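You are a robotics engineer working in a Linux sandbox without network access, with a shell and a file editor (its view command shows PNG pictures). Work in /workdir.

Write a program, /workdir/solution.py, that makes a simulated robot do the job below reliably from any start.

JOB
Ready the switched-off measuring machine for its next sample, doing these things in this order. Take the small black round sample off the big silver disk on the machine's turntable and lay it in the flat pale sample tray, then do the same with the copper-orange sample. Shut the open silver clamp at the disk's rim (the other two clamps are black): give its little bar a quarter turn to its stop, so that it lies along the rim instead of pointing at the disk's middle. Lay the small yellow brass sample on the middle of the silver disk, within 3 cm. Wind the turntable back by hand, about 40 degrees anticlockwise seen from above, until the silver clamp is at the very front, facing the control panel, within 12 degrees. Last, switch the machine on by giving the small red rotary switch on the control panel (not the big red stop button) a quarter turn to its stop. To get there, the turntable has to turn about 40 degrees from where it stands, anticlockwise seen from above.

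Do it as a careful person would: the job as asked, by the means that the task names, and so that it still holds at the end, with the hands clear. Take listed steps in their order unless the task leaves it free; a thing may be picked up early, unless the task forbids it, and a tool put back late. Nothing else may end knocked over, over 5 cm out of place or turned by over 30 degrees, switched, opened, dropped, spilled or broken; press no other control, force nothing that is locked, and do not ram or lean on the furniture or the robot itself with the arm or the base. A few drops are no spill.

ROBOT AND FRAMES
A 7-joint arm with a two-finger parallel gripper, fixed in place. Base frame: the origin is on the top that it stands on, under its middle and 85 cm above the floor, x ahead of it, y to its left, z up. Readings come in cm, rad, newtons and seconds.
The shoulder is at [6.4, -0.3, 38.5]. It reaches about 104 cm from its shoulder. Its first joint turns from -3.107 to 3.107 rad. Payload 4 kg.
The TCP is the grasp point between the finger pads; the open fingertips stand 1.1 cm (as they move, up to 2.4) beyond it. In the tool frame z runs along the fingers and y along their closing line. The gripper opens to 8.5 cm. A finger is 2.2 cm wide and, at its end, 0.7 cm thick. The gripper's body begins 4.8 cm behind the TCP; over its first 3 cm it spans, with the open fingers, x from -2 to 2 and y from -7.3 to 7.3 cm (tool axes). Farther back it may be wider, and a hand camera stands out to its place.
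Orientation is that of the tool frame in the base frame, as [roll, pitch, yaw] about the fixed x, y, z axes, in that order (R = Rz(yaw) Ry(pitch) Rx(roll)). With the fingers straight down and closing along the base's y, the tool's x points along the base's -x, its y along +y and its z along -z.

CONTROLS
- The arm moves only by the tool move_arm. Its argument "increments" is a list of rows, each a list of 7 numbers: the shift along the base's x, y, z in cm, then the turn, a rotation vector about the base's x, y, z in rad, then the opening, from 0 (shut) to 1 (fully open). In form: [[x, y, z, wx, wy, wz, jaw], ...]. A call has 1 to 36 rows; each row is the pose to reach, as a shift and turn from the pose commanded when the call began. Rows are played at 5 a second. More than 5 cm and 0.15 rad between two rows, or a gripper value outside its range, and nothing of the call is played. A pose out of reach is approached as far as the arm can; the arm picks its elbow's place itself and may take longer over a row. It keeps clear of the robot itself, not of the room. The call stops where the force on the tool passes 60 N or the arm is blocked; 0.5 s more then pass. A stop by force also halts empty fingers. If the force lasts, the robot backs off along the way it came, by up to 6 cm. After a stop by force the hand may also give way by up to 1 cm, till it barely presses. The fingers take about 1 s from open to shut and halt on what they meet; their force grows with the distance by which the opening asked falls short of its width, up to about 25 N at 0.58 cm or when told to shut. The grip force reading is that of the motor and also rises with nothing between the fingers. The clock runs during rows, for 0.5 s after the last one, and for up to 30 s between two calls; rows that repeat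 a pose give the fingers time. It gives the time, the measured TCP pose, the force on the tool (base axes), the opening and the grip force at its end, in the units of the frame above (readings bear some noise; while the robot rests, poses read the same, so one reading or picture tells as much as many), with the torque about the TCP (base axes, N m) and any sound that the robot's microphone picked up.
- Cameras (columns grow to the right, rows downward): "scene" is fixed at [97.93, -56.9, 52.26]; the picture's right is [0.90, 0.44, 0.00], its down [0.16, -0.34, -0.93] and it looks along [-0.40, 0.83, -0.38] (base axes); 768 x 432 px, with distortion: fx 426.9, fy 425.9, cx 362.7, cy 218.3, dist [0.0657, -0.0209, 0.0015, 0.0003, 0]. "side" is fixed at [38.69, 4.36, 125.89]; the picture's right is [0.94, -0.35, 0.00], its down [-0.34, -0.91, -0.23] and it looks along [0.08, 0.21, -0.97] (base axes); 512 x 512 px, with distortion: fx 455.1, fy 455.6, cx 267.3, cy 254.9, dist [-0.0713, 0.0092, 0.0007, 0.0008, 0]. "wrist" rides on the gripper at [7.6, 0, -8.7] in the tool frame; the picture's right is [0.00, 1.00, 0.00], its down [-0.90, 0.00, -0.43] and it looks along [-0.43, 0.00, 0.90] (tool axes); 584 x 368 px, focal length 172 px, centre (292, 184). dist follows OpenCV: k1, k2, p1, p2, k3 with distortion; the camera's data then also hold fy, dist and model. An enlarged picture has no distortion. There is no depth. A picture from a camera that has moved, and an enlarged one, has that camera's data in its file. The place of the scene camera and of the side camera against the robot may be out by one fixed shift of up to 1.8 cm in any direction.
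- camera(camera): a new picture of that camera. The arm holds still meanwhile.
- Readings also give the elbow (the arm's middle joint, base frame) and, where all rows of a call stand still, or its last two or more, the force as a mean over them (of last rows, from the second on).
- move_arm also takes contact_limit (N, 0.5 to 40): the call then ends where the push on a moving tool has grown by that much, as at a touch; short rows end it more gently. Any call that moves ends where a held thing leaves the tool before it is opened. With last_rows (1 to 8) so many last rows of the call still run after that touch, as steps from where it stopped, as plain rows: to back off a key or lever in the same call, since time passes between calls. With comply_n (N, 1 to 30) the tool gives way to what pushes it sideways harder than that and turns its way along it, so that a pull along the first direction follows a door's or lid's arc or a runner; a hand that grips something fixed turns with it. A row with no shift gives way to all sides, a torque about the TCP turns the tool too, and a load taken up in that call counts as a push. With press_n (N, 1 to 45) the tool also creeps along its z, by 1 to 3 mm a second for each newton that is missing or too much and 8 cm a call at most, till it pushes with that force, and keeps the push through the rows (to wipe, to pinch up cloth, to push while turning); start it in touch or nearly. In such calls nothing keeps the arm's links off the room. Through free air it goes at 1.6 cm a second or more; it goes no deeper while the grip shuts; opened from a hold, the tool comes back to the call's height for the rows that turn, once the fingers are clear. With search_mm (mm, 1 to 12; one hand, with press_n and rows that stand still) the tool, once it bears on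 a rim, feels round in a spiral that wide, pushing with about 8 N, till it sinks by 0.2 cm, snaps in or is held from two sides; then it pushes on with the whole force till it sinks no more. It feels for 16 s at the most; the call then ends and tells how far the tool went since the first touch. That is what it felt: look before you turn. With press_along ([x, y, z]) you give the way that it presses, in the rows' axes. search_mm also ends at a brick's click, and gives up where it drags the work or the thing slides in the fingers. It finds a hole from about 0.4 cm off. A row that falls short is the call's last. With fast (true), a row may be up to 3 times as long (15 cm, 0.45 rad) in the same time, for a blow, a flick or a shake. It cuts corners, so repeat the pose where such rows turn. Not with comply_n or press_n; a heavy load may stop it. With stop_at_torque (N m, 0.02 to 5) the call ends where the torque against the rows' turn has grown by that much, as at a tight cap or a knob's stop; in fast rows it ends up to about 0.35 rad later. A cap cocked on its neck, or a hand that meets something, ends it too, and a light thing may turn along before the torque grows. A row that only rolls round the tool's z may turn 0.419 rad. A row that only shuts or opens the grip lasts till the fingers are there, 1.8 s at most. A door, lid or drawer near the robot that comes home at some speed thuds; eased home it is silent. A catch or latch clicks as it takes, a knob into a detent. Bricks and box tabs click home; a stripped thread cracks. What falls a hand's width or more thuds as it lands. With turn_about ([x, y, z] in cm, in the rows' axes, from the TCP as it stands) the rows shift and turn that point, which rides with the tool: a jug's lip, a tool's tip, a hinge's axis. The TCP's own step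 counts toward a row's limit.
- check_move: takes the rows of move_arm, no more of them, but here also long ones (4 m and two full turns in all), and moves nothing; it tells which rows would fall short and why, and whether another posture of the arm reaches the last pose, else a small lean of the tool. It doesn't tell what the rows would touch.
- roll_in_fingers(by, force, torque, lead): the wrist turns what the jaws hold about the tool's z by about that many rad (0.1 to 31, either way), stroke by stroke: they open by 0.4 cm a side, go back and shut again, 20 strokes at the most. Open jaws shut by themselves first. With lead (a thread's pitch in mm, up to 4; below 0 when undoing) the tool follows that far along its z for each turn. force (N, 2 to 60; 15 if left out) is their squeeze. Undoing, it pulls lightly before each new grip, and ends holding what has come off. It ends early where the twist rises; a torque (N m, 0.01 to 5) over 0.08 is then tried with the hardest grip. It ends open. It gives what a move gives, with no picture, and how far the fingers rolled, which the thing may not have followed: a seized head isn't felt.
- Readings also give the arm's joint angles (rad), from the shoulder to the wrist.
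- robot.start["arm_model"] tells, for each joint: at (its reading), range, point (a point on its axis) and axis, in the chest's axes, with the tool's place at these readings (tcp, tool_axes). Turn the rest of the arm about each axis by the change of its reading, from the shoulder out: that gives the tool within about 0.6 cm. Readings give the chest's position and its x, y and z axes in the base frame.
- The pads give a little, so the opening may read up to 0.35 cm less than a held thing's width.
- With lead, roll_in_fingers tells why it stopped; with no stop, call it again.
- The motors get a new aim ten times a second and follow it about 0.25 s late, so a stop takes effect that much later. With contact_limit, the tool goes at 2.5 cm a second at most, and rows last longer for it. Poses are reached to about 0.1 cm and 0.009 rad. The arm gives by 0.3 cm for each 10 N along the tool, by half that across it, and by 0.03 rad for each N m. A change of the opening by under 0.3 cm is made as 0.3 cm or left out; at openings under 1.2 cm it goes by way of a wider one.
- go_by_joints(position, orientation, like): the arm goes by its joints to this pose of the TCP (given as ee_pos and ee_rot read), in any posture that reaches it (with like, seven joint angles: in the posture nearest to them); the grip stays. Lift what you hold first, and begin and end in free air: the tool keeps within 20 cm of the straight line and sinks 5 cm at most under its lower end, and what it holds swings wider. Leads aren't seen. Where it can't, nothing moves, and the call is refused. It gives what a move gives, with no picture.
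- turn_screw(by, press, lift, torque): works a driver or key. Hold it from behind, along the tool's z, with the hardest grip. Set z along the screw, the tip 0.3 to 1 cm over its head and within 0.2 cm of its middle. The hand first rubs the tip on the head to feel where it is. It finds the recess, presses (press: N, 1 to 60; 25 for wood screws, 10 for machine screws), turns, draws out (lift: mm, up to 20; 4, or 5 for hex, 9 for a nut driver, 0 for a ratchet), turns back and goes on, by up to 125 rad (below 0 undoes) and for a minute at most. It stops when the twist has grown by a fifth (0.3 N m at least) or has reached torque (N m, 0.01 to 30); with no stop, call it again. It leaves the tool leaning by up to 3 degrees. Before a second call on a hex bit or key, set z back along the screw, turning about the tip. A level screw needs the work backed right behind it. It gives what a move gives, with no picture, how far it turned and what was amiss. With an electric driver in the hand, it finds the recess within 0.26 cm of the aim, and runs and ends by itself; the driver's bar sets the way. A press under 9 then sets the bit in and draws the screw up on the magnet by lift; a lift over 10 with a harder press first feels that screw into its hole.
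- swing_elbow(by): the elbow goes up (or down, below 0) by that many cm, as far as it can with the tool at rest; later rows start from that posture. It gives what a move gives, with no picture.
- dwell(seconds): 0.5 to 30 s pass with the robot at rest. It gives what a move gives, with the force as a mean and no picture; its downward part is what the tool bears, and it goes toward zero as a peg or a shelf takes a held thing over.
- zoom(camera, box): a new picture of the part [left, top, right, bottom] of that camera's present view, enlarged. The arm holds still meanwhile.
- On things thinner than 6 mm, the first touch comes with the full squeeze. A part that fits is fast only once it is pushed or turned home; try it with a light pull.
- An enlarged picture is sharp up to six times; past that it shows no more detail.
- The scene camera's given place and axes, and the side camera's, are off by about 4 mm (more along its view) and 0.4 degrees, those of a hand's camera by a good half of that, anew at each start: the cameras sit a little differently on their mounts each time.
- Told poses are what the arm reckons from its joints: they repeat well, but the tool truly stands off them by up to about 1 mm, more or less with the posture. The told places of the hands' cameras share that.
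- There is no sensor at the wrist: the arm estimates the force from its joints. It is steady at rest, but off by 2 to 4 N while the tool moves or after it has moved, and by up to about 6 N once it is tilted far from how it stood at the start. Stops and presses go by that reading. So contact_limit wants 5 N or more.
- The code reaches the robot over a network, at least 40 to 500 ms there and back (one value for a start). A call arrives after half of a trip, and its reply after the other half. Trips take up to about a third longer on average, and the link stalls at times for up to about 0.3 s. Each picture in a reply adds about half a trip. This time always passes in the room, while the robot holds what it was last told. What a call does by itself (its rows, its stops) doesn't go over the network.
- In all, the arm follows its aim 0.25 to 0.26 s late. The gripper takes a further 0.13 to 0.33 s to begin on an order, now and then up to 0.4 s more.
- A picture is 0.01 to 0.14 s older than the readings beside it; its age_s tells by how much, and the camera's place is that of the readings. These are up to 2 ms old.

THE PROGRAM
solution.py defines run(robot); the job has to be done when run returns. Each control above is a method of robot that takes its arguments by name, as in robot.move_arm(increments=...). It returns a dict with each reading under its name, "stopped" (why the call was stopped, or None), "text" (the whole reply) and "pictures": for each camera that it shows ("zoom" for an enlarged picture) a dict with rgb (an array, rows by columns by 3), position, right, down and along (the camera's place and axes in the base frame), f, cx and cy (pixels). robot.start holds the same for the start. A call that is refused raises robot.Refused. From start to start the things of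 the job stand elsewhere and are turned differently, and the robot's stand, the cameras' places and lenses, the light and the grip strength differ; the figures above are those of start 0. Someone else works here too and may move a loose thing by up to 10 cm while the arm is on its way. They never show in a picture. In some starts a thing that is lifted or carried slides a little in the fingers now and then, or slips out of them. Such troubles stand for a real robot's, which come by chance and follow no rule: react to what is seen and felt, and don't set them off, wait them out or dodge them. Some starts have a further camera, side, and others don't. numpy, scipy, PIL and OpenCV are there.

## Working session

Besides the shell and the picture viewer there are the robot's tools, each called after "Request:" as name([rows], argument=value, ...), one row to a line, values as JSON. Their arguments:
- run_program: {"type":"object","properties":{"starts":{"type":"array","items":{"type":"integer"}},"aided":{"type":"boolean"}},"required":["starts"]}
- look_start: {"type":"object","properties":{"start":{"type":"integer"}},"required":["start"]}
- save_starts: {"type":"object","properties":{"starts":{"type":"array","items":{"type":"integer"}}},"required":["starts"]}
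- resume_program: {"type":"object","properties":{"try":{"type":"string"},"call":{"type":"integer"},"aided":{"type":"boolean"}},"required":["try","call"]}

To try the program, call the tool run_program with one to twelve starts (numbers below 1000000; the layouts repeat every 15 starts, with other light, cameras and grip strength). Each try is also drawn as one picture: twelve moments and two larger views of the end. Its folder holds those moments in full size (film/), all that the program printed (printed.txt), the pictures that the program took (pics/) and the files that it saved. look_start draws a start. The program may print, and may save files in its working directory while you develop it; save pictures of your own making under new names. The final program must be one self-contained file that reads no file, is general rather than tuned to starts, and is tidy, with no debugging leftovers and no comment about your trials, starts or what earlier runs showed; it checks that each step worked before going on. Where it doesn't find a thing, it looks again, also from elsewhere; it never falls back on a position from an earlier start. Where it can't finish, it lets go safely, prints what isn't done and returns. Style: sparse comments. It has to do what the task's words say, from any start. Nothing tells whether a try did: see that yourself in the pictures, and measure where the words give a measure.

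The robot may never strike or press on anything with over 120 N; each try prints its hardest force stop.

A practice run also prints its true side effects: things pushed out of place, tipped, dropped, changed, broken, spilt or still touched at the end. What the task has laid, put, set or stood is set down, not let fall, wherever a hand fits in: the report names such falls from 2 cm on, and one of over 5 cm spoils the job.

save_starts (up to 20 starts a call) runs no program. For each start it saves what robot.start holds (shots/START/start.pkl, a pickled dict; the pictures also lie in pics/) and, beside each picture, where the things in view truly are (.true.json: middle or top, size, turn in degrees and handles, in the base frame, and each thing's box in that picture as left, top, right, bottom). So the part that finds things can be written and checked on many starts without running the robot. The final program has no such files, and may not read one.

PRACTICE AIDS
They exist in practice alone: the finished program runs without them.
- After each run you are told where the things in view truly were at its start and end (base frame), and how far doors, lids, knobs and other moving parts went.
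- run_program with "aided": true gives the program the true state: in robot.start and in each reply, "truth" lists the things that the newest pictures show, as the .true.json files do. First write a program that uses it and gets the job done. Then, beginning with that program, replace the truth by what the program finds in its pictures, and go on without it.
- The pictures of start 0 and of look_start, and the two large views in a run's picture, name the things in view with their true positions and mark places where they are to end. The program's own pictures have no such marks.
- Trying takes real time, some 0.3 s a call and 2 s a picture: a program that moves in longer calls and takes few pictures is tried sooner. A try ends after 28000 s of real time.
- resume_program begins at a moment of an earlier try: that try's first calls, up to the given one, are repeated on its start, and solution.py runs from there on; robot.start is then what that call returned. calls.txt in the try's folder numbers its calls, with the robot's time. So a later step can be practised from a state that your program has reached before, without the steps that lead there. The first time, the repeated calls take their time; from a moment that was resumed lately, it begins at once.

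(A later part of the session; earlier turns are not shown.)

```bash
cd /workdir && for d in runs/017_start3*; do echo "== $d"; grep -E "STOP|SOUND|Trace|-> None|-> False" $d/log.txt | grep -v "lies_\|tray_has_moved\|transfer\|find_tray\|set_down\|twist\|withdraw\|push_turn\|locate\|survey" | cut -c1-200; cat $d/printed.txt | head -5; done
```

```text
== runs/017_start30
 pick black -> False #30 t=66.5 (3.8s)
   STOP 48 move_arm stopped in row 19: the force on the tool changed by as much as was asked; the commanded po [ 34.72 -48.23   3.11] 3.88 107.4
   STOP 71 move_arm stopped in row 4: the held thing left the tool; the commanded pose is now the measured one [ 26.2  -55.     9.52] 0.0 161.5
   STOP 89 move_arm stopped in row 19: the force on the tool changed by as much as was asked; the commanded po [ 32.11 -52.61   2.71] 3.92 200.8
   STOP 121 move_arm stopped in row 20: the force on the tool changed by as much as was asked; the commanded po [-0.02 -1.04 17.27] 3.92 273.8
== runs/017_start31
 match_tray -> None #14 t=27.0 (0.8s)
   STOP 40 move_arm stopped in row 20: the force on the tool changed by as much as was asked; the commanded po [ 42.91 -57.58   2.75] 3.93 82.7
   STOP 66 move_arm stopped in row 20: the force on the tool changed by as much as was asked; the commanded po [ 38.02 -57.52   2.59] 3.93 145.1
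   STOP 100 move_arm stopped in row 20: the force on the tool changed by as much as was asked; the commanded po [-0.06 -0.7  17.39] 3.93 236.7
== runs/017_start32
 match_tray -> None #14 t=28.0 (1.4s)
   STOP 40 move_arm stopped in row 20: the force on the tool changed by as much as was asked; the commanded po [ 40.05 -54.35   2.96] 3.85 87.1
   STOP 66 move_arm stopped in row 20: the force on the tool changed by as much as was asked; the commanded po [ 35.84 -53.99   2.55] 3.92 149.0
   STOP 97 move_arm stopped in row 7: the held thing left the tool; the commanded pose is now the measured one [  3.4  -52.87  22.26] 2.84 229.7
   SOUND heard: thud 229.7
   STOP 113 move_arm stopped in row 16: the force on the tool changed by as much as was asked; the commanded po [ 0.01 -0.67 17.87] 3.81 269.2
== runs/017_start33
 match_tray -> None #14 t=27.1 (1.7s)
   STOP 40 move_arm stopped in row 20: the force on the tool changed by as much as was asked; the commanded po [ 37.53 -43.36   2.75] 3.93 84.8
 pick copper -> False #56 t=121.5 (4.4s)
   STOP 74 move_arm stopped in row 21: the force on the tool changed by as much as was asked; the commanded po [ 32.93 -46.4    2.55] 3.89 162.8
   STOP 107 move_arm stopped in row 18: the force on the tool changed by as much as was asked; the commanded po [-0.05 -0.56 17.81] 3.83 246.8
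== runs/017_start34
 match_tray -> None #14 t=27.2 (2.8s)
   STOP 65 move_arm stopped in row 20: the force on the tool changed by as much as was asked; the commanded po [ 42.   -55.73   2.63] 3.86 142.7
   STOP 97 move_arm stopped in row 21: the force on the tool changed by as much as was asked; the commanded po [ 0.08 -0.69 17.37] 3.94 216.2
== runs/017_start35
 match_tray -> None #14 t=26.0 (1.3s)
   STOP 40 move_arm stopped in row 20: the force on the tool changed by as much as was asked; the commanded po [ 54.99 -52.53   2.72] 3.95 82.8
   STOP 72 move_arm stopped in row 20: the force on the tool changed by as much as was asked; the commanded po [ 58.95 -53.34   2.6 ] 3.91 147.1
   STOP 105 move_arm stopped in row 19: the force on the tool changed by as much as was asked; the commanded po [ 0.01 -0.97 17.51] 3.95 229.2
== runs/017_start36
 match_tray -> None #15 t=28.4 (2.3s)
 pick copper -> False #57 t=120.5 (3.8s)
   STOP 75 move_arm stopped in row 20: the force on the tool changed by as much as was asked; the commanded po [ 47.1  -50.91   2.73] 3.92 157.2
   match_tray -> None #82 t=173.0 (0.5s)
   STOP 110 move_arm stopped in row 20: the force on the tool changed by as much as was asked; the commanded po [ 0.07 -0.98 17.25] 3.92 242.5
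== runs/017_start37
   STOP 40 move_arm stopped in row 18: the force on the tool changed by as much as was asked; the commanded po [ 26.03 -56.88   2.89] 3.94 91.8
   STOP 66 move_arm stopped in row 19: the force on the tool changed by as much as was asked; the commanded po [ 25.71 -62.76   2.74] 3.74 161.3
 pick brass -> False #94 t=234.1 (3.7s)
   STOP 109 move_arm stopped in row 19: the force on the tool changed by as much as was asked; the commanded po [ 0.05 -1.1  17.57] 3.82 272.6
```

```bash
cd /workdir && cat runs/017_start37/log.txt | cut -c1-220
```

```text
 spot_machine -> Frame[37.02 60.33 -0.26] #0 t=0.0 (0.2s)
 calibrate -> True #12 t=25.6 (0.7s)
locate -> None #12 t=25.6 (11.9s)
 match_tray -> [ 27.76 -59.96 105.24] #14 t=28.2 (3.0s)
 sightings -> () #14 t=28.2 (1.5s)
 match_tray -> [ 27.78 -59.92 105.19] #16 t=33.2 (0.8s)
 sightings -> ((2.40,brass,[ 44.24 -59.15   0.  ])) #16 t=33.2 (1.2s)
 find_clamp -> ([-11.05 -12.07],90.33) #18 t=39.7 (2.8s)
  sightings -> ((1.57,black,[-0.17 -0.08 14.8 ]),(1.42,copper,[-2.31  9.71 14.8 ])) #22 t=50.4 (0.6s)
 find_sample copper [ 0.   0.  14.8] -> [-2.31  9.71 14.8 ] #22 t=50.4 (4.4s)
survey -> None #22 t=50.4 (17.6s)
  sightings -> ((1.71,copper,[-2.3   9.68 14.8 ]),(1.55,black,[-0.18 -0.12 14.8 ])) #25 t=54.3 (0.4s)
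 find_sample black [ 0.   0.  14.8] -> [-0.18 -0.12 14.8 ] #25 t=54.3 (2.0s)
 lies_in_tray black -> False #25 t=54.3 (0.0s)
  plan_pinch -> [-0.12 -1.13 17.23 93.06 50.  ] #25 t=54.3 (0.2s)
    round [-0.17 -0.07 14.8 ] 0.60
    round [-0.13 -0.11 14.8 ] 0.78
 pick black -> True #32 t=70.3 (6.7s)
  match_tray -> [ 27.78 -59.97 105.27] #36 t=79.2 (1.0s)
 find_tray -> None #36 t=79.2 (1.7s)
 plan_pinch -> [ 26.   -56.81   2.68  44.02  50.08] #36 t=79.2 (0.7s)
  tray_has_moved -> False #39 t=86.6 (0.7s)
   STOP 40 move_arm stopped in row 18: the force on the tool changed by as much as was asked; the commanded po [ 26.03 -56.88   2.89] 3.94 91.8
 set_down black -> None #42 t=96.5 (7.5s)
  sightings -> ((2.00,black,[ 26.78 -56.08   0.25])) #46 t=108.7 (0.6s)
 find_sample black [ 26.76 -56.18   0.25] -> [ 26.78 -56.08   0.25] #46 t=108.7 (5.1s)
   match_tray -> [ 27.77 -59.96 105.19] #47 t=108.7 (0.6s)
  find_tray -> None #47 t=108.7 (1.4s)
 lies_in_tray black -> True #47 t=108.7 (1.4s)
transfer black -> None #47 t=108.7 (29.6s)
  sightings -> ((1.66,copper,[-2.28  9.71 14.8 ])) #51 t=121.5 (0.6s)
 find_sample copper [-2.3   9.68 14.8 ] -> [-2.28  9.71 14.8 ] #51 t=121.5 (4.5s)
 lies_in_tray copper -> False #51 t=121.5 (0.0s)
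  plan_pinch -> [-2.09  8.33 17.02 97.88 60.  ] #51 t=121.5 (0.5s)
    round [-2.29  9.74 14.8 ] 0.69
    round [-2.32  9.78 14.8 ] 0.77
 pick copper -> True #58 t=137.4 (7.4s)
  match_tray -> [ 27.81 -59.96 105.32] #62 t=148.0 (0.6s)
 find_tray -> None #62 t=148.0 (1.3s)
 plan_pinch -> [ 25.63 -62.76   2.46  68.68  60.45] #62 t=148.0 (0.2s)
  tray_has_moved -> False #65 t=155.9 (0.9s)
   STOP 66 move_arm stopped in row 19: the force on the tool changed by as much as was asked; the commanded po [ 25.71 -62.76   2.74] 3.74 161.3
 set_down copper -> None #69 t=167.1 (8.1s)
  sightings -> ((2.07,black,[ 26.79 -56.07   0.25]),(2.05,copper,[ 26.22 -61.15   0.25])) #73 t=180.3 (0.5s)
 find_sample copper [ 26.16 -61.46   0.25] -> [ 26.22 -61.15   0.25] #73 t=180.3 (4.8s)
   match_tray -> [ 27.82 -59.96 105.29] #74 t=180.3 (0.6s)
  find_tray -> None #74 t=180.3 (1.3s)
 lies_in_tray copper -> True #74 t=180.3 (1.3s)
transfer copper -> None #74 t=180.3 (32.6s)
find_clamp -> ([-11.08 -12.1 ],90.33) #76 t=188.0 (2.3s)
twist -> None #83 t=210.3 (8.3s)
find_clamp -> ([-11.13 -12.09],0.43) #85 t=214.5 (2.2s)
  sightings -> ((2.23,brass,[ 44.26 -59.12   0.  ])) #89 t=224.0 (0.3s)
 find_sample brass [ 44.24 -59.15   0.  ] -> [ 44.26 -59.12   0.  ] #89 t=224.0 (3.5s)
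 lies_on_disk brass -> False #89 t=224.0 (0.0s)
  plan_pinch -> [ 43.59 -59.25   2.55  10.78  42.  ] #89 t=224.0 (0.2s)
    round [ 44.28 -59.14   0.  ] 0.82
    round [ 44.89 -59.24   0.  ] 0.07
 pick brass -> False #94 t=234.1 (3.7s)
  sightings -> ((2.13,brass,[ 39.04 -51.98   0.  ])) #97 t=238.1 (0.2s)
 find_sample brass [ 44.26 -59.12   0.  ] -> [ 39.04 -51.98   0.  ] #97 t=238.1 (1.9s)
 lies_on_disk brass -> False #97 t=238.1 (0.0s)
  plan_pinch -> [ 38.39 -52.17   2.55  16.68  42.  ] #97 t=238.1 (0.2s)
    round [ 39.05 -52.02   0.  ] 0.78
    round [ 39. -52.   0.] 0.90
 pick brass -> True #104 t=253.8 (5.7s)
 plan_pinch -> [ 0.06 -1.08 17.2  92.98 51.88] #106 t=262.1 (0.2s)
   STOP 109 move_arm stopped in row 19: the force on the tool changed by as much as was asked; the commanded po [ 0.05 -1.1  17.57] 3.82 272.6
 set_down brass -> None #111 t=276.9 (5.7s)
  sightings -> ((1.96,brass,[-0.04  0.23 14.8 ])) #115 t=286.9 (0.3s)
 find_sample brass [-0.   -0.02 14.8 ] -> [-0.04  0.23 14.8 ] #115 t=286.9 (3.8s)
 lies_on_disk brass -> True #115 t=286.9 (0.0s)
transfer brass -> None #115 t=286.9 (27.9s)
find_clamp -> ([-11.12 -12.06],0.29) #118 t=296.2 (3.5s)
push_turntable 20 -> None #138 t=335.0 (17.4s)
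find_clamp -> ([ -0.03 -16.3 ],-0.13) #141 t=341.2 (2.4s)
find_switch -> ([-22.35 -34.43],90.30) #144 t=347.0 (2.3s)
twist -> None #151 t=368.1 (6.6s)
find_switch -> ([-22.29 -34.41],1.03) #154 t=373.1 (2.0s)
withdraw -> None #155 t=378.2 (1.3s)
frame [36.91 60.05 -0.21] [-0.06 -0.03 -0.54 -0.09 -0.09  0.  ] strangers [array([ 6.1 , -3.05,  0.25]), array([3.16, 3.21, 0.25]), array([7.92, 3.98, 0.25])] samples {'black': array([ 26.78, -56.08,   0.25]), 'copper': 
```

```bash
cd /workdir && sed -n 8,75p runs/017_start30/log.txt | cut -c1-220
```

```text
 find_clamp -> ([-10.98 -11.98],90.28) #18 t=45.6 (2.5s)
  sightings -> ((1.43,black,[-0.06 -0.03 14.8 ]),(1.03,copper,[ -4.52 -11.37  14.8 ])) #22 t=55.0 (0.3s)
 find_sample copper [ 0.   0.  14.8] -> [ -4.52 -11.37  14.8 ] #22 t=55.0 (3.6s)
survey -> None #22 t=55.0 (13.9s)
  sightings -> ((1.44,black,[-0.08 -0.03 14.8 ]),(1.07,copper,[ -4.53 -11.36  14.8 ])) #25 t=58.0 (0.4s)
 find_sample black [ 0.   0.  14.8] -> [-0.08 -0.03 14.8 ] #25 t=58.0 (1.8s)
 lies_in_tray black -> False #25 t=58.0 (0.0s)
  plan_pinch -> [-0.09 -1.04 17.23 89.29 50.  ] #25 t=58.0 (0.2s)
    round [-0.04  0.02 14.8 ] 0.66
    round [-0.16  0.66 14.8 ] 0.25
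 pick black -> False #30 t=66.5 (3.8s)
  sightings -> ((1.61,black,[-0.87 -5.39 14.8 ]),(1.03,copper,[ -4.55 -11.36  14.8 ])) #33 t=69.6 (0.3s)
 find_sample black [-0.08 -0.03 14.8 ] -> [-0.87 -5.39 14.8 ] #33 t=69.6 (2.1s)
 lies_in_tray black -> False #33 t=69.6 (0.0s)
  plan_pinch -> [-0.74 -6.39 17.23 97.47 50.  ] #33 t=69.6 (0.2s)
    round [-0.86 -5.36 14.8 ] 0.67
    round [-0.84 -5.42 14.8 ] 0.77
 pick black -> True #40 t=82.8 (6.1s)
  match_tray -> [ 35.92 -51.91  93.99] #44 t=95.5 (0.6s)
 find_tray -> None #44 t=95.5 (1.3s)
 plan_pinch -> [ 34.69 -48.25   2.68  19.62  50.02] #44 t=95.5 (0.6s)
  tray_has_moved -> False #47 t=102.6 (1.0s)
   STOP 48 move_arm stopped in row 19: the force on the tool changed by as much as was asked; the commanded po [ 34.72 -48.23   3.11] 3.88 107.4
 set_down black -> None #50 t=111.0 (7.9s)
  sightings -> ((1.73,black,[ 35.65 -47.78   0.25])) #54 t=120.7 (0.4s)
 find_sample black [ 35.69 -47.88   0.25] -> [ 35.65 -47.78   0.25] #54 t=120.7 (3.9s)
   match_tray -> [ 35.94 -51.91  94.03] #55 t=120.7 (1.0s)
  find_tray -> None #55 t=120.7 (1.6s)
 lies_in_tray black -> True #55 t=120.7 (1.6s)
transfer black -> None #55 t=120.7 (35.0s)
  sightings -> ((1.09,copper,[ -4.55 -11.34  14.8 ])) #59 t=131.5 (0.3s)
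 find_sample copper [ -4.55 -11.36  14.8 ] -> [ -4.55 -11.34  14.8 ] #59 t=131.5 (3.9s)
 lies_in_tray copper -> False #59 t=131.5 (0.0s)
  plan_pinch -> [ -4.09 -12.24  17.23 117.37  50.  ] #59 t=131.5 (0.2s)
    round [ -4.55 -11.32  14.8 ] 0.69
    round [ -4.51 -11.37  14.8 ] 0.73
 pick copper -> True #66 t=145.1 (5.7s)
  match_tray -> [ 35.91 -51.93  93.99] #70 t=158.0 (1.2s)
 find_tray -> None #70 t=158.0 (1.8s)
 plan_pinch -> [ 32.01 -52.59   2.68  26.55  50.08] #70 t=158.0 (0.2s)
   STOP 71 move_arm stopped in row 4: the held thing left the tool; the commanded pose is now the measured one [ 26.2  -55.     9.52] 0.0 161.5
 set_down copper -> None #71 t=161.5 (1.3s)
  sightings -> ((2.23,copper,[ 24.36 -53.96   0.  ]),(1.86,black,[ 35.64 -47.75   0.25])) #75 t=173.0 (0.7s)
 find_sample copper [ 27.04 -54.62   0.  ] -> [ 24.36 -53.96   0.  ] #75 t=173.0 (4.9s)
   match_tray -> [ 35.95 -51.91  94.08] #76 t=173.0 (0.6s)
  find_tray -> None #76 t=173.0 (1.2s)
 lies_in_tray copper -> False #76 t=173.0 (1.2s)
  plan_pinch -> [ 23.45 -54.4    2.43  25.76  50.  ] #76 t=173.0 (0.2s)
    round [ 24.31 -53.9    0.  ] 0.76
    round [ 24.35 -53.92   0.  ] 0.84
 pick copper -> True #83 t=187.4 (5.2s)
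  match_tray -> [ 35.93 -51.93  93.96] #85 t=189.7 (0.6s)
 find_tray -> None #85 t=189.7 (1.1s)
 plan_pinch -> [ 32.03 -52.59   2.68  26.54  50.02] #85 t=189.7 (0.2s)
  tray_has_moved -> False #88 t=196.0 (0.8s)
   STOP 89 move_arm stopped in row 19: the force on the tool changed by as much as was asked; the commanded po [ 32.11 -52.61   2.71] 3.92 200.8
 set_down copper -> None #91 t=204.9 (6.3s)
  sightings -> ((2.04,copper,[ 33.   -52.09   0.25]),(1.90,black,[ 35.64 -47.76   0.25])) #94 t=208.5 (0.6s)
 find_sample copper [ 33.02 -52.16   0.25] -> [ 33.   -52.09   0.25] #94 t=208.5 (2.5s)
   match_tray -> [ 35.93 -51.89  94.  ] #95 t=208.5 (0.6s)
  find_tray -> None #95 t=208.5 (1.2s)
 lies_in_tray copper -> True #95 t=208.5 (1.2s)
transfer copper -> None #95 t=208.5 (42.7s)
find_clamp -> ([-11.   -11.99],90.55) #97 t=214.1 (2.0s)
twist -> None #104 t=233.8 (7.7s)
find_clamp -> ([-11.01 -12.  ],0.62) #106 t=237.8 (1.7s)
  sightings -> ((1.90,brass,[ 51.61 -59.26   0.  ])) #110 t=246.5 (0.2s)
 find_sample brass [ 51.6 -59.3   0. ] -> [ 51.61 -59.26   0.  ] #110 t=246.5 (3.4s)
```

Request:
run_program(starts=[38,39,40,41,42,43,44], aided=true)

```text
start 38: the program ran to its end; ended at 335 s after 147 calls; force stops 0; side effects: none; picture: runs/018_start38/film.png
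truly, at the start (base frame, cm): graphite sample middle [41.8, 60.0, 15.5], turned 0.0 degrees; sample tray middle [86.8, 8.0, 0.5], turned -83.0 degrees; copper sample middle [35.3, 54.6, 15.3], turned -51.0 degrees; front disk clamp middle [30.9, 48.1, 15.2], turned to 90.0 degrees (shut 0.0, open 90.0); brass sample middle [68.2, -3.9, 0.6], turned 52.0 degrees; middle of the circular disk top [41.8, 60.0, 14.8], turned -40.0 degrees; turntable middle [41.8, 60.0, 11.2], turned to -40.0 degrees (shut 0.0, open 360.0); mains switch middle [19.5, 25.7, 4.0], turned to 0.0 degrees (shut 0.0, open 90.0); arm head middle [22.0, 65.3, 44.2], slid to 0.0 (shut 0.0, open 7.2); blue air hose middle [-1.4, 49.7, 19.7]; black trigger lead middle [25.5, 63.0, 59.9]; red air hose middle [-2.3, 51.9, 20.0]; second belt pulley middle [19.4, 49.8, 11.3], turned to 358.1 degrees (shut 0.0, open 360.0); grey probe lead middle [24.9, 64.1, 63.9]; grey shutter lead middle [24.8, 65.4, 63.2]; white probe cable middle [-2.4, 56.5, 17.6]
truly, at the end (base frame, cm): graphite sample middle [86.4, 3.9, 1.0], turned -76.0 degrees; sample tray middle [86.8, 8.0, 0.5], turned -83.0 degrees; copper sample middle [89.9, 7.3, 0.8], turned -127.0 degrees; front disk clamp middle [41.8, 43.8, 15.2], turned to 0.0 degrees (shut 0.0, open 90.0); brass sample middle [41.9, 60.0, 15.4], turned 177.0 degrees; middle of the circular disk top [41.9, 60.0, 14.8], turned 2.0 degrees; turntable middle [41.9, 60.0, 11.2], turned to 1.9 degrees (shut 0.0, open 360.0); mains switch middle [19.5, 25.7, 4.0], turned to 90.0 degrees (shut 0.0, open 90.0); jog right key middle [42.2, 17.2, 3.5], slid to -0.0 (shut 0.0, open 0.2); jog down key middle [38.6, 15.4, 3.5], slid to -0.0 (shut 0.0, open 0.2); jog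 up key middle [38.6, 19.3, 3.5], slid to -0.0 (shut 0.0, open 0.2); home key middle [48.5, 16.8, 3.5], slid to -0.0 (shut 0.0, open 0.2); jog left key middle [35.0, 17.2, 3.5], slid to -0.0 (shut 0.0, open 0.2); zero key middle [53.5, 16.8, 3.5], slid to -0.0 (shut 0.0, open 0.2); speed dial middle [28.8, 18.7, 4.0], turned to 60.0 degrees (shut 0.0, open 120.0); measure key middle [58.5, 16.8, 3.5], slid to -0.0 (shut 0.0, open 0.2)
truly, parts that move: front disk clamp turns from 0 (shut) to 90 (open) degrees: 90 at the start, -0.1 to 90 on the way, 0 at the end; turntable turns from 0 (shut) to 360 (open) degrees: -40 at the start, -40 to 1.9 on the way, 1.9 at the end; mains switch turns from 0 (shut) to 90 (open) degrees: 0 at the start, 0 to 90 on the way, 90 at the end; arm head slides from 0 (shut) to 72 (open) mm: 0 at the start, 0 to 0 on the way, 0 at the end; second belt pulley turns from 0 (shut) to 360 (open) degrees: 358.1 at the start, -17.3 to 358.1 on the way, -17.3 at the end; jog right key slides from 0 (shut) to 2 (open) mm: -0 at the start, -0 to -0 on the way, -0 at the end; jog down key slides from 0 (shut) to 2 (open) mm: -0 at the start, -0 to -0 on the way, -0 at the end; jog up key slides from 0 (shut) to 2 (open) mm: -0 at the start, -0 to -0 on the way, -0 at the end

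start 39: the program ran to its end; ended at 311 s after 155 calls; force stops 0; side effects: none; picture: runs/018_start39/film.png
truly, at the start (base frame, cm): graphite sample middle [36.8, 60.0, 15.5], turned 0.0 degrees; sample tray middle [87.4, 7.7, 0.5], turned -113.0 degrees; copper sample middle [38.1, 54.2, 15.3], turned 97.0 degrees; front disk clamp middle [25.9, 48.1, 15.2], turned to 90.0 degrees (shut 0.0, open 90.0); brass sample middle [79.2, -9.5, 0.6], turned -142.0 degrees; middle of the circular disk top [36.8, 60.0, 14.8], turned -40.0 degrees; turntable middle [36.8, 60.0, 11.2], turned to -40.0 degrees (shut 0.0, open 360.0); mains switch middle [14.5, 25.7, 4.0], turned to 0.0 degrees (shut 0.0, open 90.0); home key middle [43.5, 16.8, 3.5], slid to -0.0 (shut 0.0, open 0.2); zero key middle [48.5, 16.8, 3.5], slid to -0.0 (shut 0.0, open 0.2); measure key middle [53.5, 16.8, 3.5], slid to -0.0 (shut 0.0, open 0.2); jog right key middle [37.2, 17.2, 3.5], slid to -0.0 (shut 0.0, open 0.2); jog down key middle [33.6, 15.4, 3.5], slid to -0.0 (shut 0.0, open 0.2); scan key middle [58.5, 16.8, 3.5], slid to -0.0 (shut 0.0, open 0.2); jog up key middle [33.6, 19.3, 3.5], slid to -0.0 (shut 0.0, open 0.2); emergency stop middle [57.8, 24.7, 5.5], slid to -0.0 (shut 0.0, open 0.6)
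truly, at the end (base frame, cm): graphite sample middle [87.4, 4.6, 1.0], turned -80.0 degrees; sample tray middle [87.4, 7.7, 0.5], turned -113.0 degrees; copper sample middle [82.8, 4.3, 0.8], turned 0.0 degrees; front disk clamp middle [36.7, 43.8, 15.2], turned to 0.0 degrees (shut 0.0, open 90.0); brass sample middle [37.3, 60.2, 15.4], turned -4.0 degrees; middle of the circular disk top [36.9, 60.0, 14.8], turned 2.0 degrees; turntable middle [36.9, 60.0, 11.2], turned to 1.8 degrees (shut 0.0, open 360.0); mains switch middle [14.5, 25.7, 4.0], turned to 90.0 degrees (shut 0.0, open 90.0); jog right key middle [37.2, 17.2, 3.5], slid to -0.0 (shut 0.0, open 0.2); jog down key middle [33.6, 15.4, 3.5], slid to -0.0 (shut 0.0, open 0.2); jog up key middle [33.6, 19.3, 3.5], slid to -0.0 (shut 0.0, open 0.2); home key middle [43.5, 16.8, 3.5], slid to -0.0 (shut 0.0, open 0.2); jog left key middle [30.0, 17.2, 3.5], slid to -0.0 (shut 0.0, open 0.2); zero key middle [48.5, 16.8, 3.5], slid to -0.0 (shut 0.0, open 0.2); speed dial middle [23.8, 18.7, 4.0], turned to 60.0 degrees (shut 0.0, open 120.0); measure key middle [53.5, 16.8, 3.5], slid to -0.0 (shut 0.0, open 0.2)
truly, parts that move: front disk clamp turns from 0 (shut) to 90 (open) degrees: 90 at the start, -0 to 90 on the way, 0 at the end; turntable turns from 0 (shut) to 360 (open) degrees: -40 at the start, -40 to 1.8 on the way, 1.8 at the end; mains switch turns from 0 (shut) to 90 (open) degrees: 0 at the start, 0 to 90 on the way, 90 at the end; home key slides from 0 (shut) to 2 (open) mm: -0 at the start, -0 to -0 on the way, -0 at the end; zero key slides from 0 (shut) to 2 (open) mm: -0 at the start, -0 to -0 on the way, -0 at the end; measure key slides from 0 (shut) to 2 (open) mm: -0 at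 the start, -0 to -0 on the way, -0 at the end; jog right key slides from 0 (shut) to 2 (open) mm: -0 at the start, -0 to -0 on the way, -0 at the end; jog down key slides from 0 (shut) to 2 (open) mm: -0 at the start, -0 to -0 on the way, -0 at the end

start 40: the program ran to its end; ended at 346 s after 163 calls; force stops 0; side effects: none; picture: runs/018_start40/film.png
truly, at the start (base frame, cm): graphite sample middle [36.8, 60.0, 15.5], turned 0.0 degrees; sample tray middle [76.5, 19.7, 0.5], turned 90.0 degrees; copper sample middle [30.2, 53.6, 15.3], turned -54.0 degrees; front disk clamp middle [25.9, 48.1, 15.2], turned to 90.0 degrees (shut 0.0, open 90.0); brass sample middle [64.5, -4.2, 0.6], turned 57.0 degrees; middle of the circular disk top [36.8, 60.0, 14.8], turned -40.0 degrees; turntable middle [36.8, 60.0, 11.2], turned to -40.0 degrees (shut 0.0, open 360.0); mains switch middle [14.5, 25.7, 4.0], turned to 0.0 degrees (shut 0.0, open 90.0)
truly, at the end (base frame, cm): graphite sample middle [76.3, 23.9, 1.0], turned -64.0 degrees; sample tray middle [76.5, 19.7, 0.5], turned 90.0 degrees; copper sample middle [74.4, 19.9, 0.8], turned -124.0 degrees; front disk clamp middle [36.8, 43.8, 15.2], turned to 0.0 degrees (shut 0.0, open 90.0); brass sample middle [36.8, 60.1, 15.4], turned 167.0 degrees; middle of the circular disk top [36.9, 60.0, 14.8], turned 2.0 degrees; turntable middle [36.9, 60.0, 11.2], turned to 2.1 degrees (shut 0.0, open 360.0); mains switch middle [14.5, 25.7, 4.0], turned to 90.0 degrees (shut 0.0, open 90.0); jog right key middle [37.2, 17.2, 3.5], slid to -0.0 (shut 0.0, open 0.2); jog down key middle [33.6, 15.4, 3.5], slid to -0.0 (shut 0.0, open 0.2); jog up key middle [33.6, 19.3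, 3.5], slid to -0.0 (shut 0.0, open 0.2); home key middle [43.5, 16.8, 3.5], slid to -0.0 (shut 0.0, open 0.2); jog left key middle [30.0, 17.2, 3.5], slid to -0.0 (shut 0.0, open 0.2); zero key middle [48.5, 16.8, 3.5], slid to -0.0 (shut 0.0, open 0.2); speed dial middle [23.8, 18.7, 4.0], turned to 60.0 degrees (shut 0.0, open 120.0); measure key middle [53.5, 16.8, 3.5], slid to -0.0 (shut 0.0, open 0.2)
truly, parts that move: front disk clamp turns from 0 (shut) to 90 (open) degrees: 90 at the start, -0 to 90 on the way, 0 at the end; turntable turns from 0 (shut) to 360 (open) degrees: -40 at the start, -40 to 2.1 on the way, 2.1 at the end; mains switch turns from 0 (shut) to 90 (open) degrees: 0 at the start, 0 to 90 on the way, 90 at the end; jog right key slides from 0 (shut) to 2 (open) mm: -0 at the start, -0 to -0 on the way, -0 at the end; jog down key slides from 0 (shut) to 2 (open) mm: -0 at the start, -0 to -0 on the way, -0 at the end; jog up key slides from 0 (shut) to 2 (open) mm: -0 at the start, -0 to -0 on the way, -0 at the end; home key slides from 0 (shut) to 2 (open) mm: -0 at the start, -0 to -0 on the way, -0 at the end; jog left key slides from 0 (shut) to 2 (open) mm: -0 at the start, -0 to -0 on the way, -0 at the end

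start 41: the program ran to its end; ended at 191 s after 101 calls; force stops 0; side effects: none; picture: runs/018_start41/film.png
truly, at the start (base frame, cm): graphite sample middle [36.8, 60.0, 15.5], turned 0.0 degrees; sample tray middle [75.9, 9.7, 0.5], turned 97.0 degrees; copper sample middle [25.6, 57.6, 15.3], turned -50.0 degrees; front disk clamp middle [25.9, 48.1, 15.2], turned to 90.0 degrees (shut 0.0, open 90.0); brass sample middle [55.1, 10.7, 0.6], turned -49.0 degrees; middle of the circular disk top [36.8, 60.0, 14.8], turned -40.0 degrees; turntable middle [36.8, 60.0, 11.2], turned to -40.0 degrees (shut 0.0, open 360.0); mains switch middle [14.5, 25.7, 4.0], turned to 0.0 degrees (shut 0.0, open 90.0); black sensor lead middle [45.0, 58.0, 38.5]
truly, at the end (base frame, cm): graphite sample middle [74.4, 12.8, 1.0], turned -72.0 degrees; sample tray middle [75.9, 9.7, 0.5], turned 97.0 degrees; copper sample middle [61.8, 2.1, 0.5], turned -99.0 degrees; front disk clamp middle [25.9, 48.1, 15.2], turned to 90.0 degrees (shut 0.0, open 90.0); brass sample middle [55.1, 10.7, 0.6], turned -49.0 degrees; middle of the circular disk top [36.8, 60.0, 14.8], turned -40.0 degrees; turntable middle [36.8, 60.0, 11.2], turned to -40.0 degrees (shut 0.0, open 360.0); mains switch middle [14.5, 25.7, 4.0], turned to 0.0 degrees (shut 0.0, open 90.0); jog right key middle [37.2, 17.2, 3.5], slid to -0.0 (shut 0.0, open 0.2); jog down key middle [33.6, 15.4, 3.5], slid to -0.0 (shut 0.0, open 0.2); jog up key middle [33.6, 19.3, 3.5], slid to -0.0 (shut 0.0, open 0.2); jog left key middle [30.0, 17.2, 3.5], slid to -0.0 (shut 0.0, open 0.2); home key middle [43.5, 16.8, 3.5], slid to -0.0 (shut 0.0, open 0.2); zero key middle [48.5,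 16.8, 3.5], slid to -0.0 (shut 0.0, open 0.2); speed dial middle [23.8, 18.7, 4.0], turned to 60.0 degrees (shut 0.0, open 120.0); measure key middle [53.5, 16.8, 3.5], slid to -0.0 (shut 0.0, open 0.2)
truly, parts that move: front disk clamp turns from 0 (shut) to 90 (open) degrees: 90 at the start, 90 to 90 on the way, 90 at the end; turntable turns from 0 (shut) to 360 (open) degrees: -40 at the start, -40 to -40 on the way, -40 at the end; mains switch turns from 0 (shut) to 90 (open) degrees: 0 at the start, 0 to 0 on the way, 0 at the end; jog right key slides from 0 (shut) to 2 (open) mm: -0 at the start, -0 to -0 on the way, -0 at the end; jog down key slides from 0 (shut) to 2 (open) mm: -0 at the start, -0 to -0 on the way, -0 at the end; jog up key slides from 0 (shut) to 2 (open) mm: -0 at the start, -0 to -0 on the way, -0 at the end; jog left key slides from 0 (shut) to 2 (open) mm: -0 at the start, -0 to -0 on the way, -0 at the end; home key slides from 0 (shut) to 2 (open) mm: -0 at the start, -0 to -0 on the way, -0 at the end
Stopped: the copper sample can't be laid in the tray. Not done: lay the copper sample in the tray; shut the silver clamp; lay the brass sample on the disk; wind the turntable back; switch the machine on.

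start 42: the program ran to its end; ended at 360 s after 149 calls; force stops 0; side effects: none; picture: runs/018_start42/film.png
truly, at the start (base frame, cm): graphite sample middle [36.8, 60.0, 15.5], turned 0.0 degrees; sample tray middle [85.4, -1.0, 0.5], turned 96.0 degrees; copper sample middle [28.9, 65.6, 15.3], turned 176.0 degrees; front disk clamp middle [25.9, 48.1, 15.2], turned to 90.0 degrees (shut 0.0, open 90.0); brass sample middle [47.8, -7.9, 0.6], turned -43.0 degrees; middle of the circular disk top [36.8, 60.0, 14.8], turned -40.0 degrees; turntable middle [36.8, 60.0, 11.2], turned to -40.0 degrees (shut 0.0, open 360.0); mains switch middle [14.5, 25.7, 4.0], turned to 0.0 degrees (shut 0.0, open 90.0); black trigger lead middle [20.5, 63.0, 59.9]; arm head middle [17.0, 65.3, 44.2], slid to 0.0 (shut 0.0, open 7.2); grey probe lead middle [19.9, 64.1, 63.9]; grey shutter lead middle [19.8, 65.4, 63.2]; black sensor lead middle [45.0, 58.0, 38.5]; black filter lead middle [45.6, 59.2, 39.1]; blue air hose middle [-6.4, 49.7, 19.7]; second belt pulley middle [14.4, 49.8, 11.3], turned to 358.1 degrees (shut 0.0, open 360.0)
truly, at the end (base frame, cm): graphite sample middle [83.5, 0.9, 1.0], turned -82.0 degrees; sample tray middle [85.4, -1.0, 0.5], turned 96.0 degrees; copper sample middle [88.3, 3.3, 0.8], turned 77.0 degrees; front disk clamp middle [37.0, 43.8, 15.2], turned to 0.0 degrees (shut 0.0, open 90.0); brass sample middle [37.2, 60.2, 15.4], turned 23.0 degrees; middle of the circular disk top [36.9, 60.0, 14.8], turned 3.0 degrees; turntable middle [36.9, 60.0, 11.2], turned to 2.8 degrees (shut 0.0, open 360.0); mains switch middle [14.5, 25.7, 4.0], turned to 90.0 degrees (shut 0.0, open 90.0); jog right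 key middle [37.2, 17.2, 3.5], slid to -0.0 (shut 0.0, open 0.2); jog down key middle [33.6, 15.4, 3.5], slid to -0.0 (shut 0.0, open 0.2); jog up key middle [33.6, 19.3, 3.5], slid to -0.0 (shut 0.0, open 0.2); home key middle [43.5, 16.8, 3.5], slid to -0.0 (shut 0.0, open 0.2); jog left key middle [30.0, 17.2, 3.5], slid to -0.0 (shut 0.0, open 0.2); zero key middle [48.5, 16.8, 3.5], slid to -0.0 (shut 0.0, open 0.2); speed dial middle [23.8, 18.7, 4.0], turned to 60.0 degrees (shut 0.0, open 120.0); measure key middle [53.5, 16.8, 3.5], slid to -0.0 (shut 0.0, open 0.2)
truly, parts that move: front disk clamp turns from 0 (shut) to 90 (open) degrees: 90 at the start, -0.1 to 90 on the way, 0 at the end; turntable turns from 0 (shut) to 360 (open) degrees: -40 at the start, -40 to 2.8 on the way, 2.8 at the end; mains switch turns from 0 (shut) to 90 (open) degrees: 0 at the start, 0 to 90.1 on the way, 90 at the end; arm head slides from 0 (shut) to 72 (open) mm: 0 at the start, 0 to 0 on the way, 0 at the end; second belt pulley turns from 0 (shut) to 360 (open) degrees: 358.1 at the start, -25.3 to 358.1 on the way, -25.3 at the end; jog right key slides from 0 (shut) to 2 (open) mm: -0 at the start, -0 to -0 on the way, -0 at the end; jog down key slides from 0 (shut) to 2 (open) mm: -0 at the start, -0 to -0 on the way, -0 at the end; jog up key slides from 0 (shut) to 2 (open) mm: -0 at the start, -0 to -0 on the way, -0 at the end

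start 43: the program ran to its end; ended at 354 s after 142 calls; force stops 0; side effects: none; picture: runs/018_start43/film.png
truly, at the start (base frame, cm): graphite sample middle [60.0, -36.8, 15.5], turned -90.0 degrees; sample tray middle [8.5, -88.9, 0.5], turned 119.0 degrees; copper sample middle [68.0, -34.9, 15.3], turned -65.0 degrees; front disk clamp middle [48.1, -25.9, 15.2], turned to 90.0 degrees (shut 0.0, open 90.0); brass sample middle [3.0, -44.2, 0.6], turned -139.0 degrees; middle of the circular disk top [60.0, -36.8, 14.8], turned -130.0 degrees; turntable middle [60.0, -36.8, 11.2], turned to -40.0 degrees (shut 0.0, open 360.0); mains switch middle [25.7, -14.5, 4.0], turned to 0.0 degrees (shut 0.0, open 90.0); black sensor lead middle [58.0, -45.0, 38.5]; black filter lead middle [59.2, -45.6, 39.1]; jog right key middle [17.2, -37.2, 3.5], slid to -0.0 (shut 0.0, open 0.2); jog up key middle [19.3, -33.6, 3.5], slid to -0.0 (shut 0.0, open 0.2); home key middle [16.8, -43.5, 3.5], slid to -0.0 (shut 0.0, open 0.2); sensor drum middle [59.7, -51.1, 29.1], turned to 0.0 degrees (shut 0.0, open 10.0); jog down key middle [15.4, -33.6, 3.5], slid to -0.0 (shut 0.0, open 0.2); zero key middle [16.8, -48.5, 3.5], slid to -0.0 (shut 0.0, open 0.2)
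truly, at the end (base frame, cm): graphite sample middle [7.1, -86.6, 1.0], turned 174.0 degrees; sample tray middle [8.5, -88.9, 0.5], turned 119.0 degrees; copper sample middle [3.4, -83.9, 0.8], turned -147.0 degrees; front disk clamp middle [43.8, -36.5, 15.2], turned to 0.0 degrees (shut 0.0, open 90.0); brass sample middle [60.2, -37.0, 15.4], turned 53.0 degrees; middle of the circular disk top [60.0, -37.0, 14.8], turned -89.0 degrees; turntable middle [60.0, -36.9, 11.2], turned to 0.8 degrees (shut 0.0, open 360.0); mains switch middle [25.7, -14.5, 4.0], turned to 90.0 degrees (shut 0.0, open 90.0); jog right key middle [17.2, -37.2, 3.5], slid to -0.0 (shut 0.0, open 0.2); jog down key middle [15.4, -33.6, 3.5], slid to -0.0 (shut 0.0, open 0.2); jog up key middle [19.3, -33.6, 3.5], slid to -0.0 (shut 0.0, open 0.2); home key middle [16.8, -43.5, 3.5], slid to -0.0 (shut 0.0, open 0.2); jog left key middle [17.2, -30.0, 3.5], slid to -0.0 (shut 0.0, open 0.2); zero key middle [16.8, -48.5, 3.5], slid to -0.0 (shut 0.0, open 0.2); speed dial middle [18.7, -23.8, 4.0], turned to 60.0 degrees (shut 0.0, open 120.0); measure key middle [16.8, -53.5, 3.5], slid to -0.0 (shut 0.0, open 0.2)
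truly, parts that move: front disk clamp turns from 0 (shut) to 90 (open) degrees: 90 at the start, -0 to 90 on the way, 0 at the end; turntable turns from 0 (shut) to 360 (open) degrees: -40 at the start, -40 to 0.8 on the way, 0.8 at the end; mains switch turns from 0 (shut) to 90 (open) degrees: 0 at the start, 0 to 90 on the way, 90 at the end; jog right key slides from 0 (shut) to 2 (open) mm: -0 at the start, -0 to -0 on the way, -0 at the end; jog up key slides from 0 (shut) to 2 (open) mm: -0 at the start, -0 to -0 on the way, -0 at the end; home key slides from 0 (shut) to 2 (open) mm: -0 at the start, -0 to -0 on the way, -0 at the end; sensor drum turns from 0 (shut) to 10 (open) degrees: 0 at the start, 0 to 0 on the way, 0 at the end; jog down key slides from 0 (shut) to 2 (open) mm: -0 at the start, -0 to -0 on the way, -0 at the end

start 44: the program ran to its end; ended at 385 s after 158 calls; force stops 0; side effects: none; picture: runs/018_start44/film.png
truly, at the start (base frame, cm): graphite sample middle [72.0, 12.9, 15.5], turned -45.0 degrees; sample tray middle [72.7, -43.2, 0.5], turned -45.0 degrees; copper sample middle [65.6, 19.4, 15.3], turned -157.0 degrees; front disk clamp middle [55.8, 12.2, 15.2], turned to 90.0 degrees (shut 0.0, open 90.0); brass sample middle [55.0, -64.5, 0.6], turned 178.0 degrees; middle of the circular disk top [72.0, 12.9, 14.8], turned -85.0 degrees; turntable middle [72.0, 12.9, 11.2], turned to -40.0 degrees (shut 0.0, open 360.0); mains switch middle [32.0, 4.4, 4.0], turned to 0.0 degrees (shut 0.0, open 90.0)
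truly, at the end (base frame, cm): graphite sample middle [74.8, -45.2, 1.0], turned -109.0 degrees; sample tray middle [72.7, -43.2, 0.5], turned -45.0 degrees; copper sample middle [79.2, -46.8, 0.8], turned 92.0 degrees; front disk clamp middle [60.2, 1.8, 15.2], turned to 0.0 degrees (shut 0.0, open 90.0); brass sample middle [72.2, 13.0, 15.4], turned -46.0 degrees; middle of the circular disk top [72.1, 12.8, 14.8], turned -45.0 degrees; turntable middle [72.1, 12.8, 11.2], turned to 0.4 degrees (shut 0.0, open 360.0); mains switch middle [32.0, 4.4, 4.0], turned to 90.0 degrees (shut 0.0, open 90.0); jog right key middle [42.0, -17.7, 3.5], slid to -0.0 (shut 0.0, open 0.2); jog down key middle [38.2, -16.4, 3.5], slid to -0.0 (shut 0.0, open 0.2); jog up key middle [40.9, -13.6, 3.5], slid to -0.0 (shut 0.0, open 0.2); home key middle [46.2, -22.4, 3.5], slid to -0.0 (shut 0.0, open 0.2); jog left key middle [36.9, -12.6, 3.5], slid to -0.0 (shut 0.0, open 0.2); zero key middle [49.7, -25.9, 3.5], slid to -0.0 (shut 0.0, open 0.2); speed dial middle [33.6, -7.1, 4.0], turned to 60.0 degrees (shut 0.0, open 120.0); measure key middle [53.3, -29.5, 3.5], slid to -0.0 (shut 0.0, open 0.2)
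truly, parts that move: front disk clamp turns from 0 (shut) to 90 (open) degrees: 90 at the start, -0.1 to 90 on the way, 0 at the end; turntable turns from 0 (shut) to 360 (open) degrees: -40 at the start, -40 to 0.4 on the way, 0.4 at the end; mains switch turns from 0 (shut) to 90 (open) degrees: 0 at the start, 0 to 90 on the way, 90 at the end; jog right key slides from 0 (shut) to 2 (open) mm: -0 at the start, -0 to -0 on the way, -0 at the end; jog down key slides from 0 (shut) to 2 (open) mm: -0 at the start, -0 to -0 on the way, -0 at the end; jog up key slides from 0 (shut) to 2 (open) mm: -0 at the start, -0 to -0 on the way, -0 at the end; home key slides from 0 (shut) to 2 (open) mm: -0 at the start, -0 to -0 on the way, -0 at the end; jog left key slides from 0 (shut) to 2 (open) mm: -0 at the start, -0 to -0 on the way, -0 at the end
```

```bash
cd /workdir && sed -n 20,90p runs/018_start41/log.txt | cut -c1-220; tail -45 runs/018_start41/calls.txt | cut -c1-200; for d in runs/018_start*; do echo "== $d"; grep -E "STOP|SOUND|Trace|-> False" $d/log.txt | grep -v "lies_\|tray_has_moved\|changed by as much" | cut -c1-200; done
```

```text
 find_tray -> None #36 t=65.5 (1.0s)
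 plan_pinch -> [ 36.76 -47.73   2.68  20.57  50.02] #36 t=65.5 (0.3s)
  tray_has_moved -> False #39 t=71.7 (0.5s)
   STOP 40 move_arm stopped in row 20: the force on the tool changed by as much as was asked; the commanded po [ 36.82 -47.69   2.8 ] 3.92 76.7
 set_down black -> None #42 t=80.4 (6.4s)
  sightings -> ((1.92,black,[ 37.58 -47.18   0.25])) #46 t=90.6 (0.4s)
 find_sample black [ 37.77 -47.34   0.25] -> [ 37.58 -47.18   0.25] #46 t=90.6 (4.1s)
   match_tray -> [ 39.03 -50.25  97.31] #47 t=90.6 (0.6s)
  find_tray -> None #47 t=90.6 (1.3s)
 lies_in_tray black -> True #47 t=90.6 (1.3s)
transfer black -> None #47 t=90.6 (23.2s)
  sightings -> ((1.63,copper,[-11.36  -2.58  14.8 ])) #51 t=101.5 (0.3s)
 find_sample copper [-11.33  -2.59  14.8 ] -> [-11.36  -2.58  14.8 ] #51 t=101.5 (3.9s)
 lies_in_tray copper -> False #51 t=101.5 (0.0s)
  plan_pinch -> [-10.64  -3.77  17.02 121.43  60.  ] #51 t=101.5 (0.2s)
    round [-11.32  -2.57  14.8 ] 0.71
    round [-11.29  -2.54  14.8 ] 0.67
 pick copper -> True #58 t=115.1 (5.4s)
  match_tray -> [ 39.07 -50.23  97.29] #62 t=122.2 (0.9s)
 find_tray -> None #62 t=122.2 (1.4s)
 plan_pinch -> [ 40.11 -44.65   2.47  32.72  60.1 ] #62 t=122.2 (0.2s)
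  tray_has_moved -> True #65 t=128.7 (1.0s)
 set_down copper -> None #66 t=131.0 (4.1s)
  match_tray -> [ 39.05 -50.25  97.19] #69 t=134.4 (0.8s)
 find_tray -> None #69 t=134.4 (1.3s)
 plan_pinch -> [ 40.1  -44.67   2.47  32.7   60.1 ] #69 t=134.4 (0.2s)
  tray_has_moved -> True #72 t=141.2 (0.5s)
 set_down copper -> None #73 t=143.4 (4.2s)
  match_tray -> [ 39.06 -50.21  97.3 ] #76 t=146.9 (0.6s)
 find_tray -> None #76 t=146.9 (1.1s)
 plan_pinch -> [ 40.1  -44.64   2.47  32.73  60.1 ] #76 t=146.9 (0.2s)
  tray_has_moved -> True #79 t=153.6 (0.7s)
 set_down copper -> None #80 t=156.0 (4.0s)
  match_tray -> [ 39.02 -50.23  97.25] #83 t=159.7 (0.5s)
 find_tray -> None #83 t=159.7 (1.1s)
 plan_pinch -> [ 40.07 -44.65   2.47  32.73  60.1 ] #83 t=159.7 (0.2s)
  tray_has_moved -> True #86 t=166.3 (0.5s)
 set_down copper -> None #87 t=168.5 (3.9s)
 plan_pinch -> [ 24.57 -59.33   2.22  72.2   60.28] #89 t=173.3 (0.3s)
   STOP 92 move_arm stopped in row 21: the force on the tool changed by as much as was asked; the commanded po [ 24.66 -59.31   2.25] 3.92 184.1
 set_down held -> None #94 t=188.1 (5.2s)
withdraw -> None #95 t=191.0 (8.4s)
frame [36.75 60.1  -0.06] [ 0.03  0.01  0.03 -0.02  0.14  0.05] strangers [array([7.47, 3.53, 0.25]), array([ 6.18, -2.99,  0.25]), array([3.09, 3.16, 0.25])] samples {'brass': array([ 18.28, -49.33,   0.  ]), 'black': a
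51 101.6 s zoom
52 104.1 s move_arm
53 104.2 s zoom
54 107.8 s move_arm
55 107.9 s zoom
56 110.8 s move_arm
57 112.8 s move_arm
58 115.1 s move_arm
59 117.8 s move_arm
60 121.2 s move_arm
61 122.2 s swing_elbow
62 122.3 s zoom
63 125.2 s move_arm
64 128.7 s move_arm
65 128.8 s zoom
66 131.0 s move_arm
67 133.4 s move_arm
68 134.4 s swing_elbow
69 134.5 s zoom
70 137.6 s move_arm
71 141.2 s move_arm
72 141.2 s zoom
73 143.4 s move_arm
74 145.9 s move_arm
75 146.9 s swing_elbow
76 147.0 s zoom
77 150.0 s move_arm
78 153.6 s move_arm
79 153.7 s zoom
80 156.0 s move_arm
81 158.7 s move_arm
82 159.7 s swing_elbow
83 159.7 s zoom
84 162.7 s move_arm
85 166.3 s move_arm
86 166.3 s zoom
87 168.5 s move_arm
88 171.2 s move_arm
89 173.3 s swing_elbow
90 175.9 s move_arm
91 179.4 s move_arm
92 184.1 s move_arm
93 185.7 s move_arm
94 188.1 s move_arm
95 191.0 s move_arm
== runs/018_start38
== runs/018_start39
 pick brass -> False #93 t=192.0 (3.1s)
== runs/018_start40
 pick brass -> False #92 t=207.8 (2.9s)
   STOP 103 move_arm stopped in row 8: the held thing left the tool; the commanded pose is now the measured one [ 14.11 -47.97  14.53] 0.0 225.2
   SOUND heard: thud 225.2
== runs/018_start41
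== runs/018_start42
== runs/018_start43
== runs/018_start44
 pick brass -> False #98 t=247.7 (3.6s)
```

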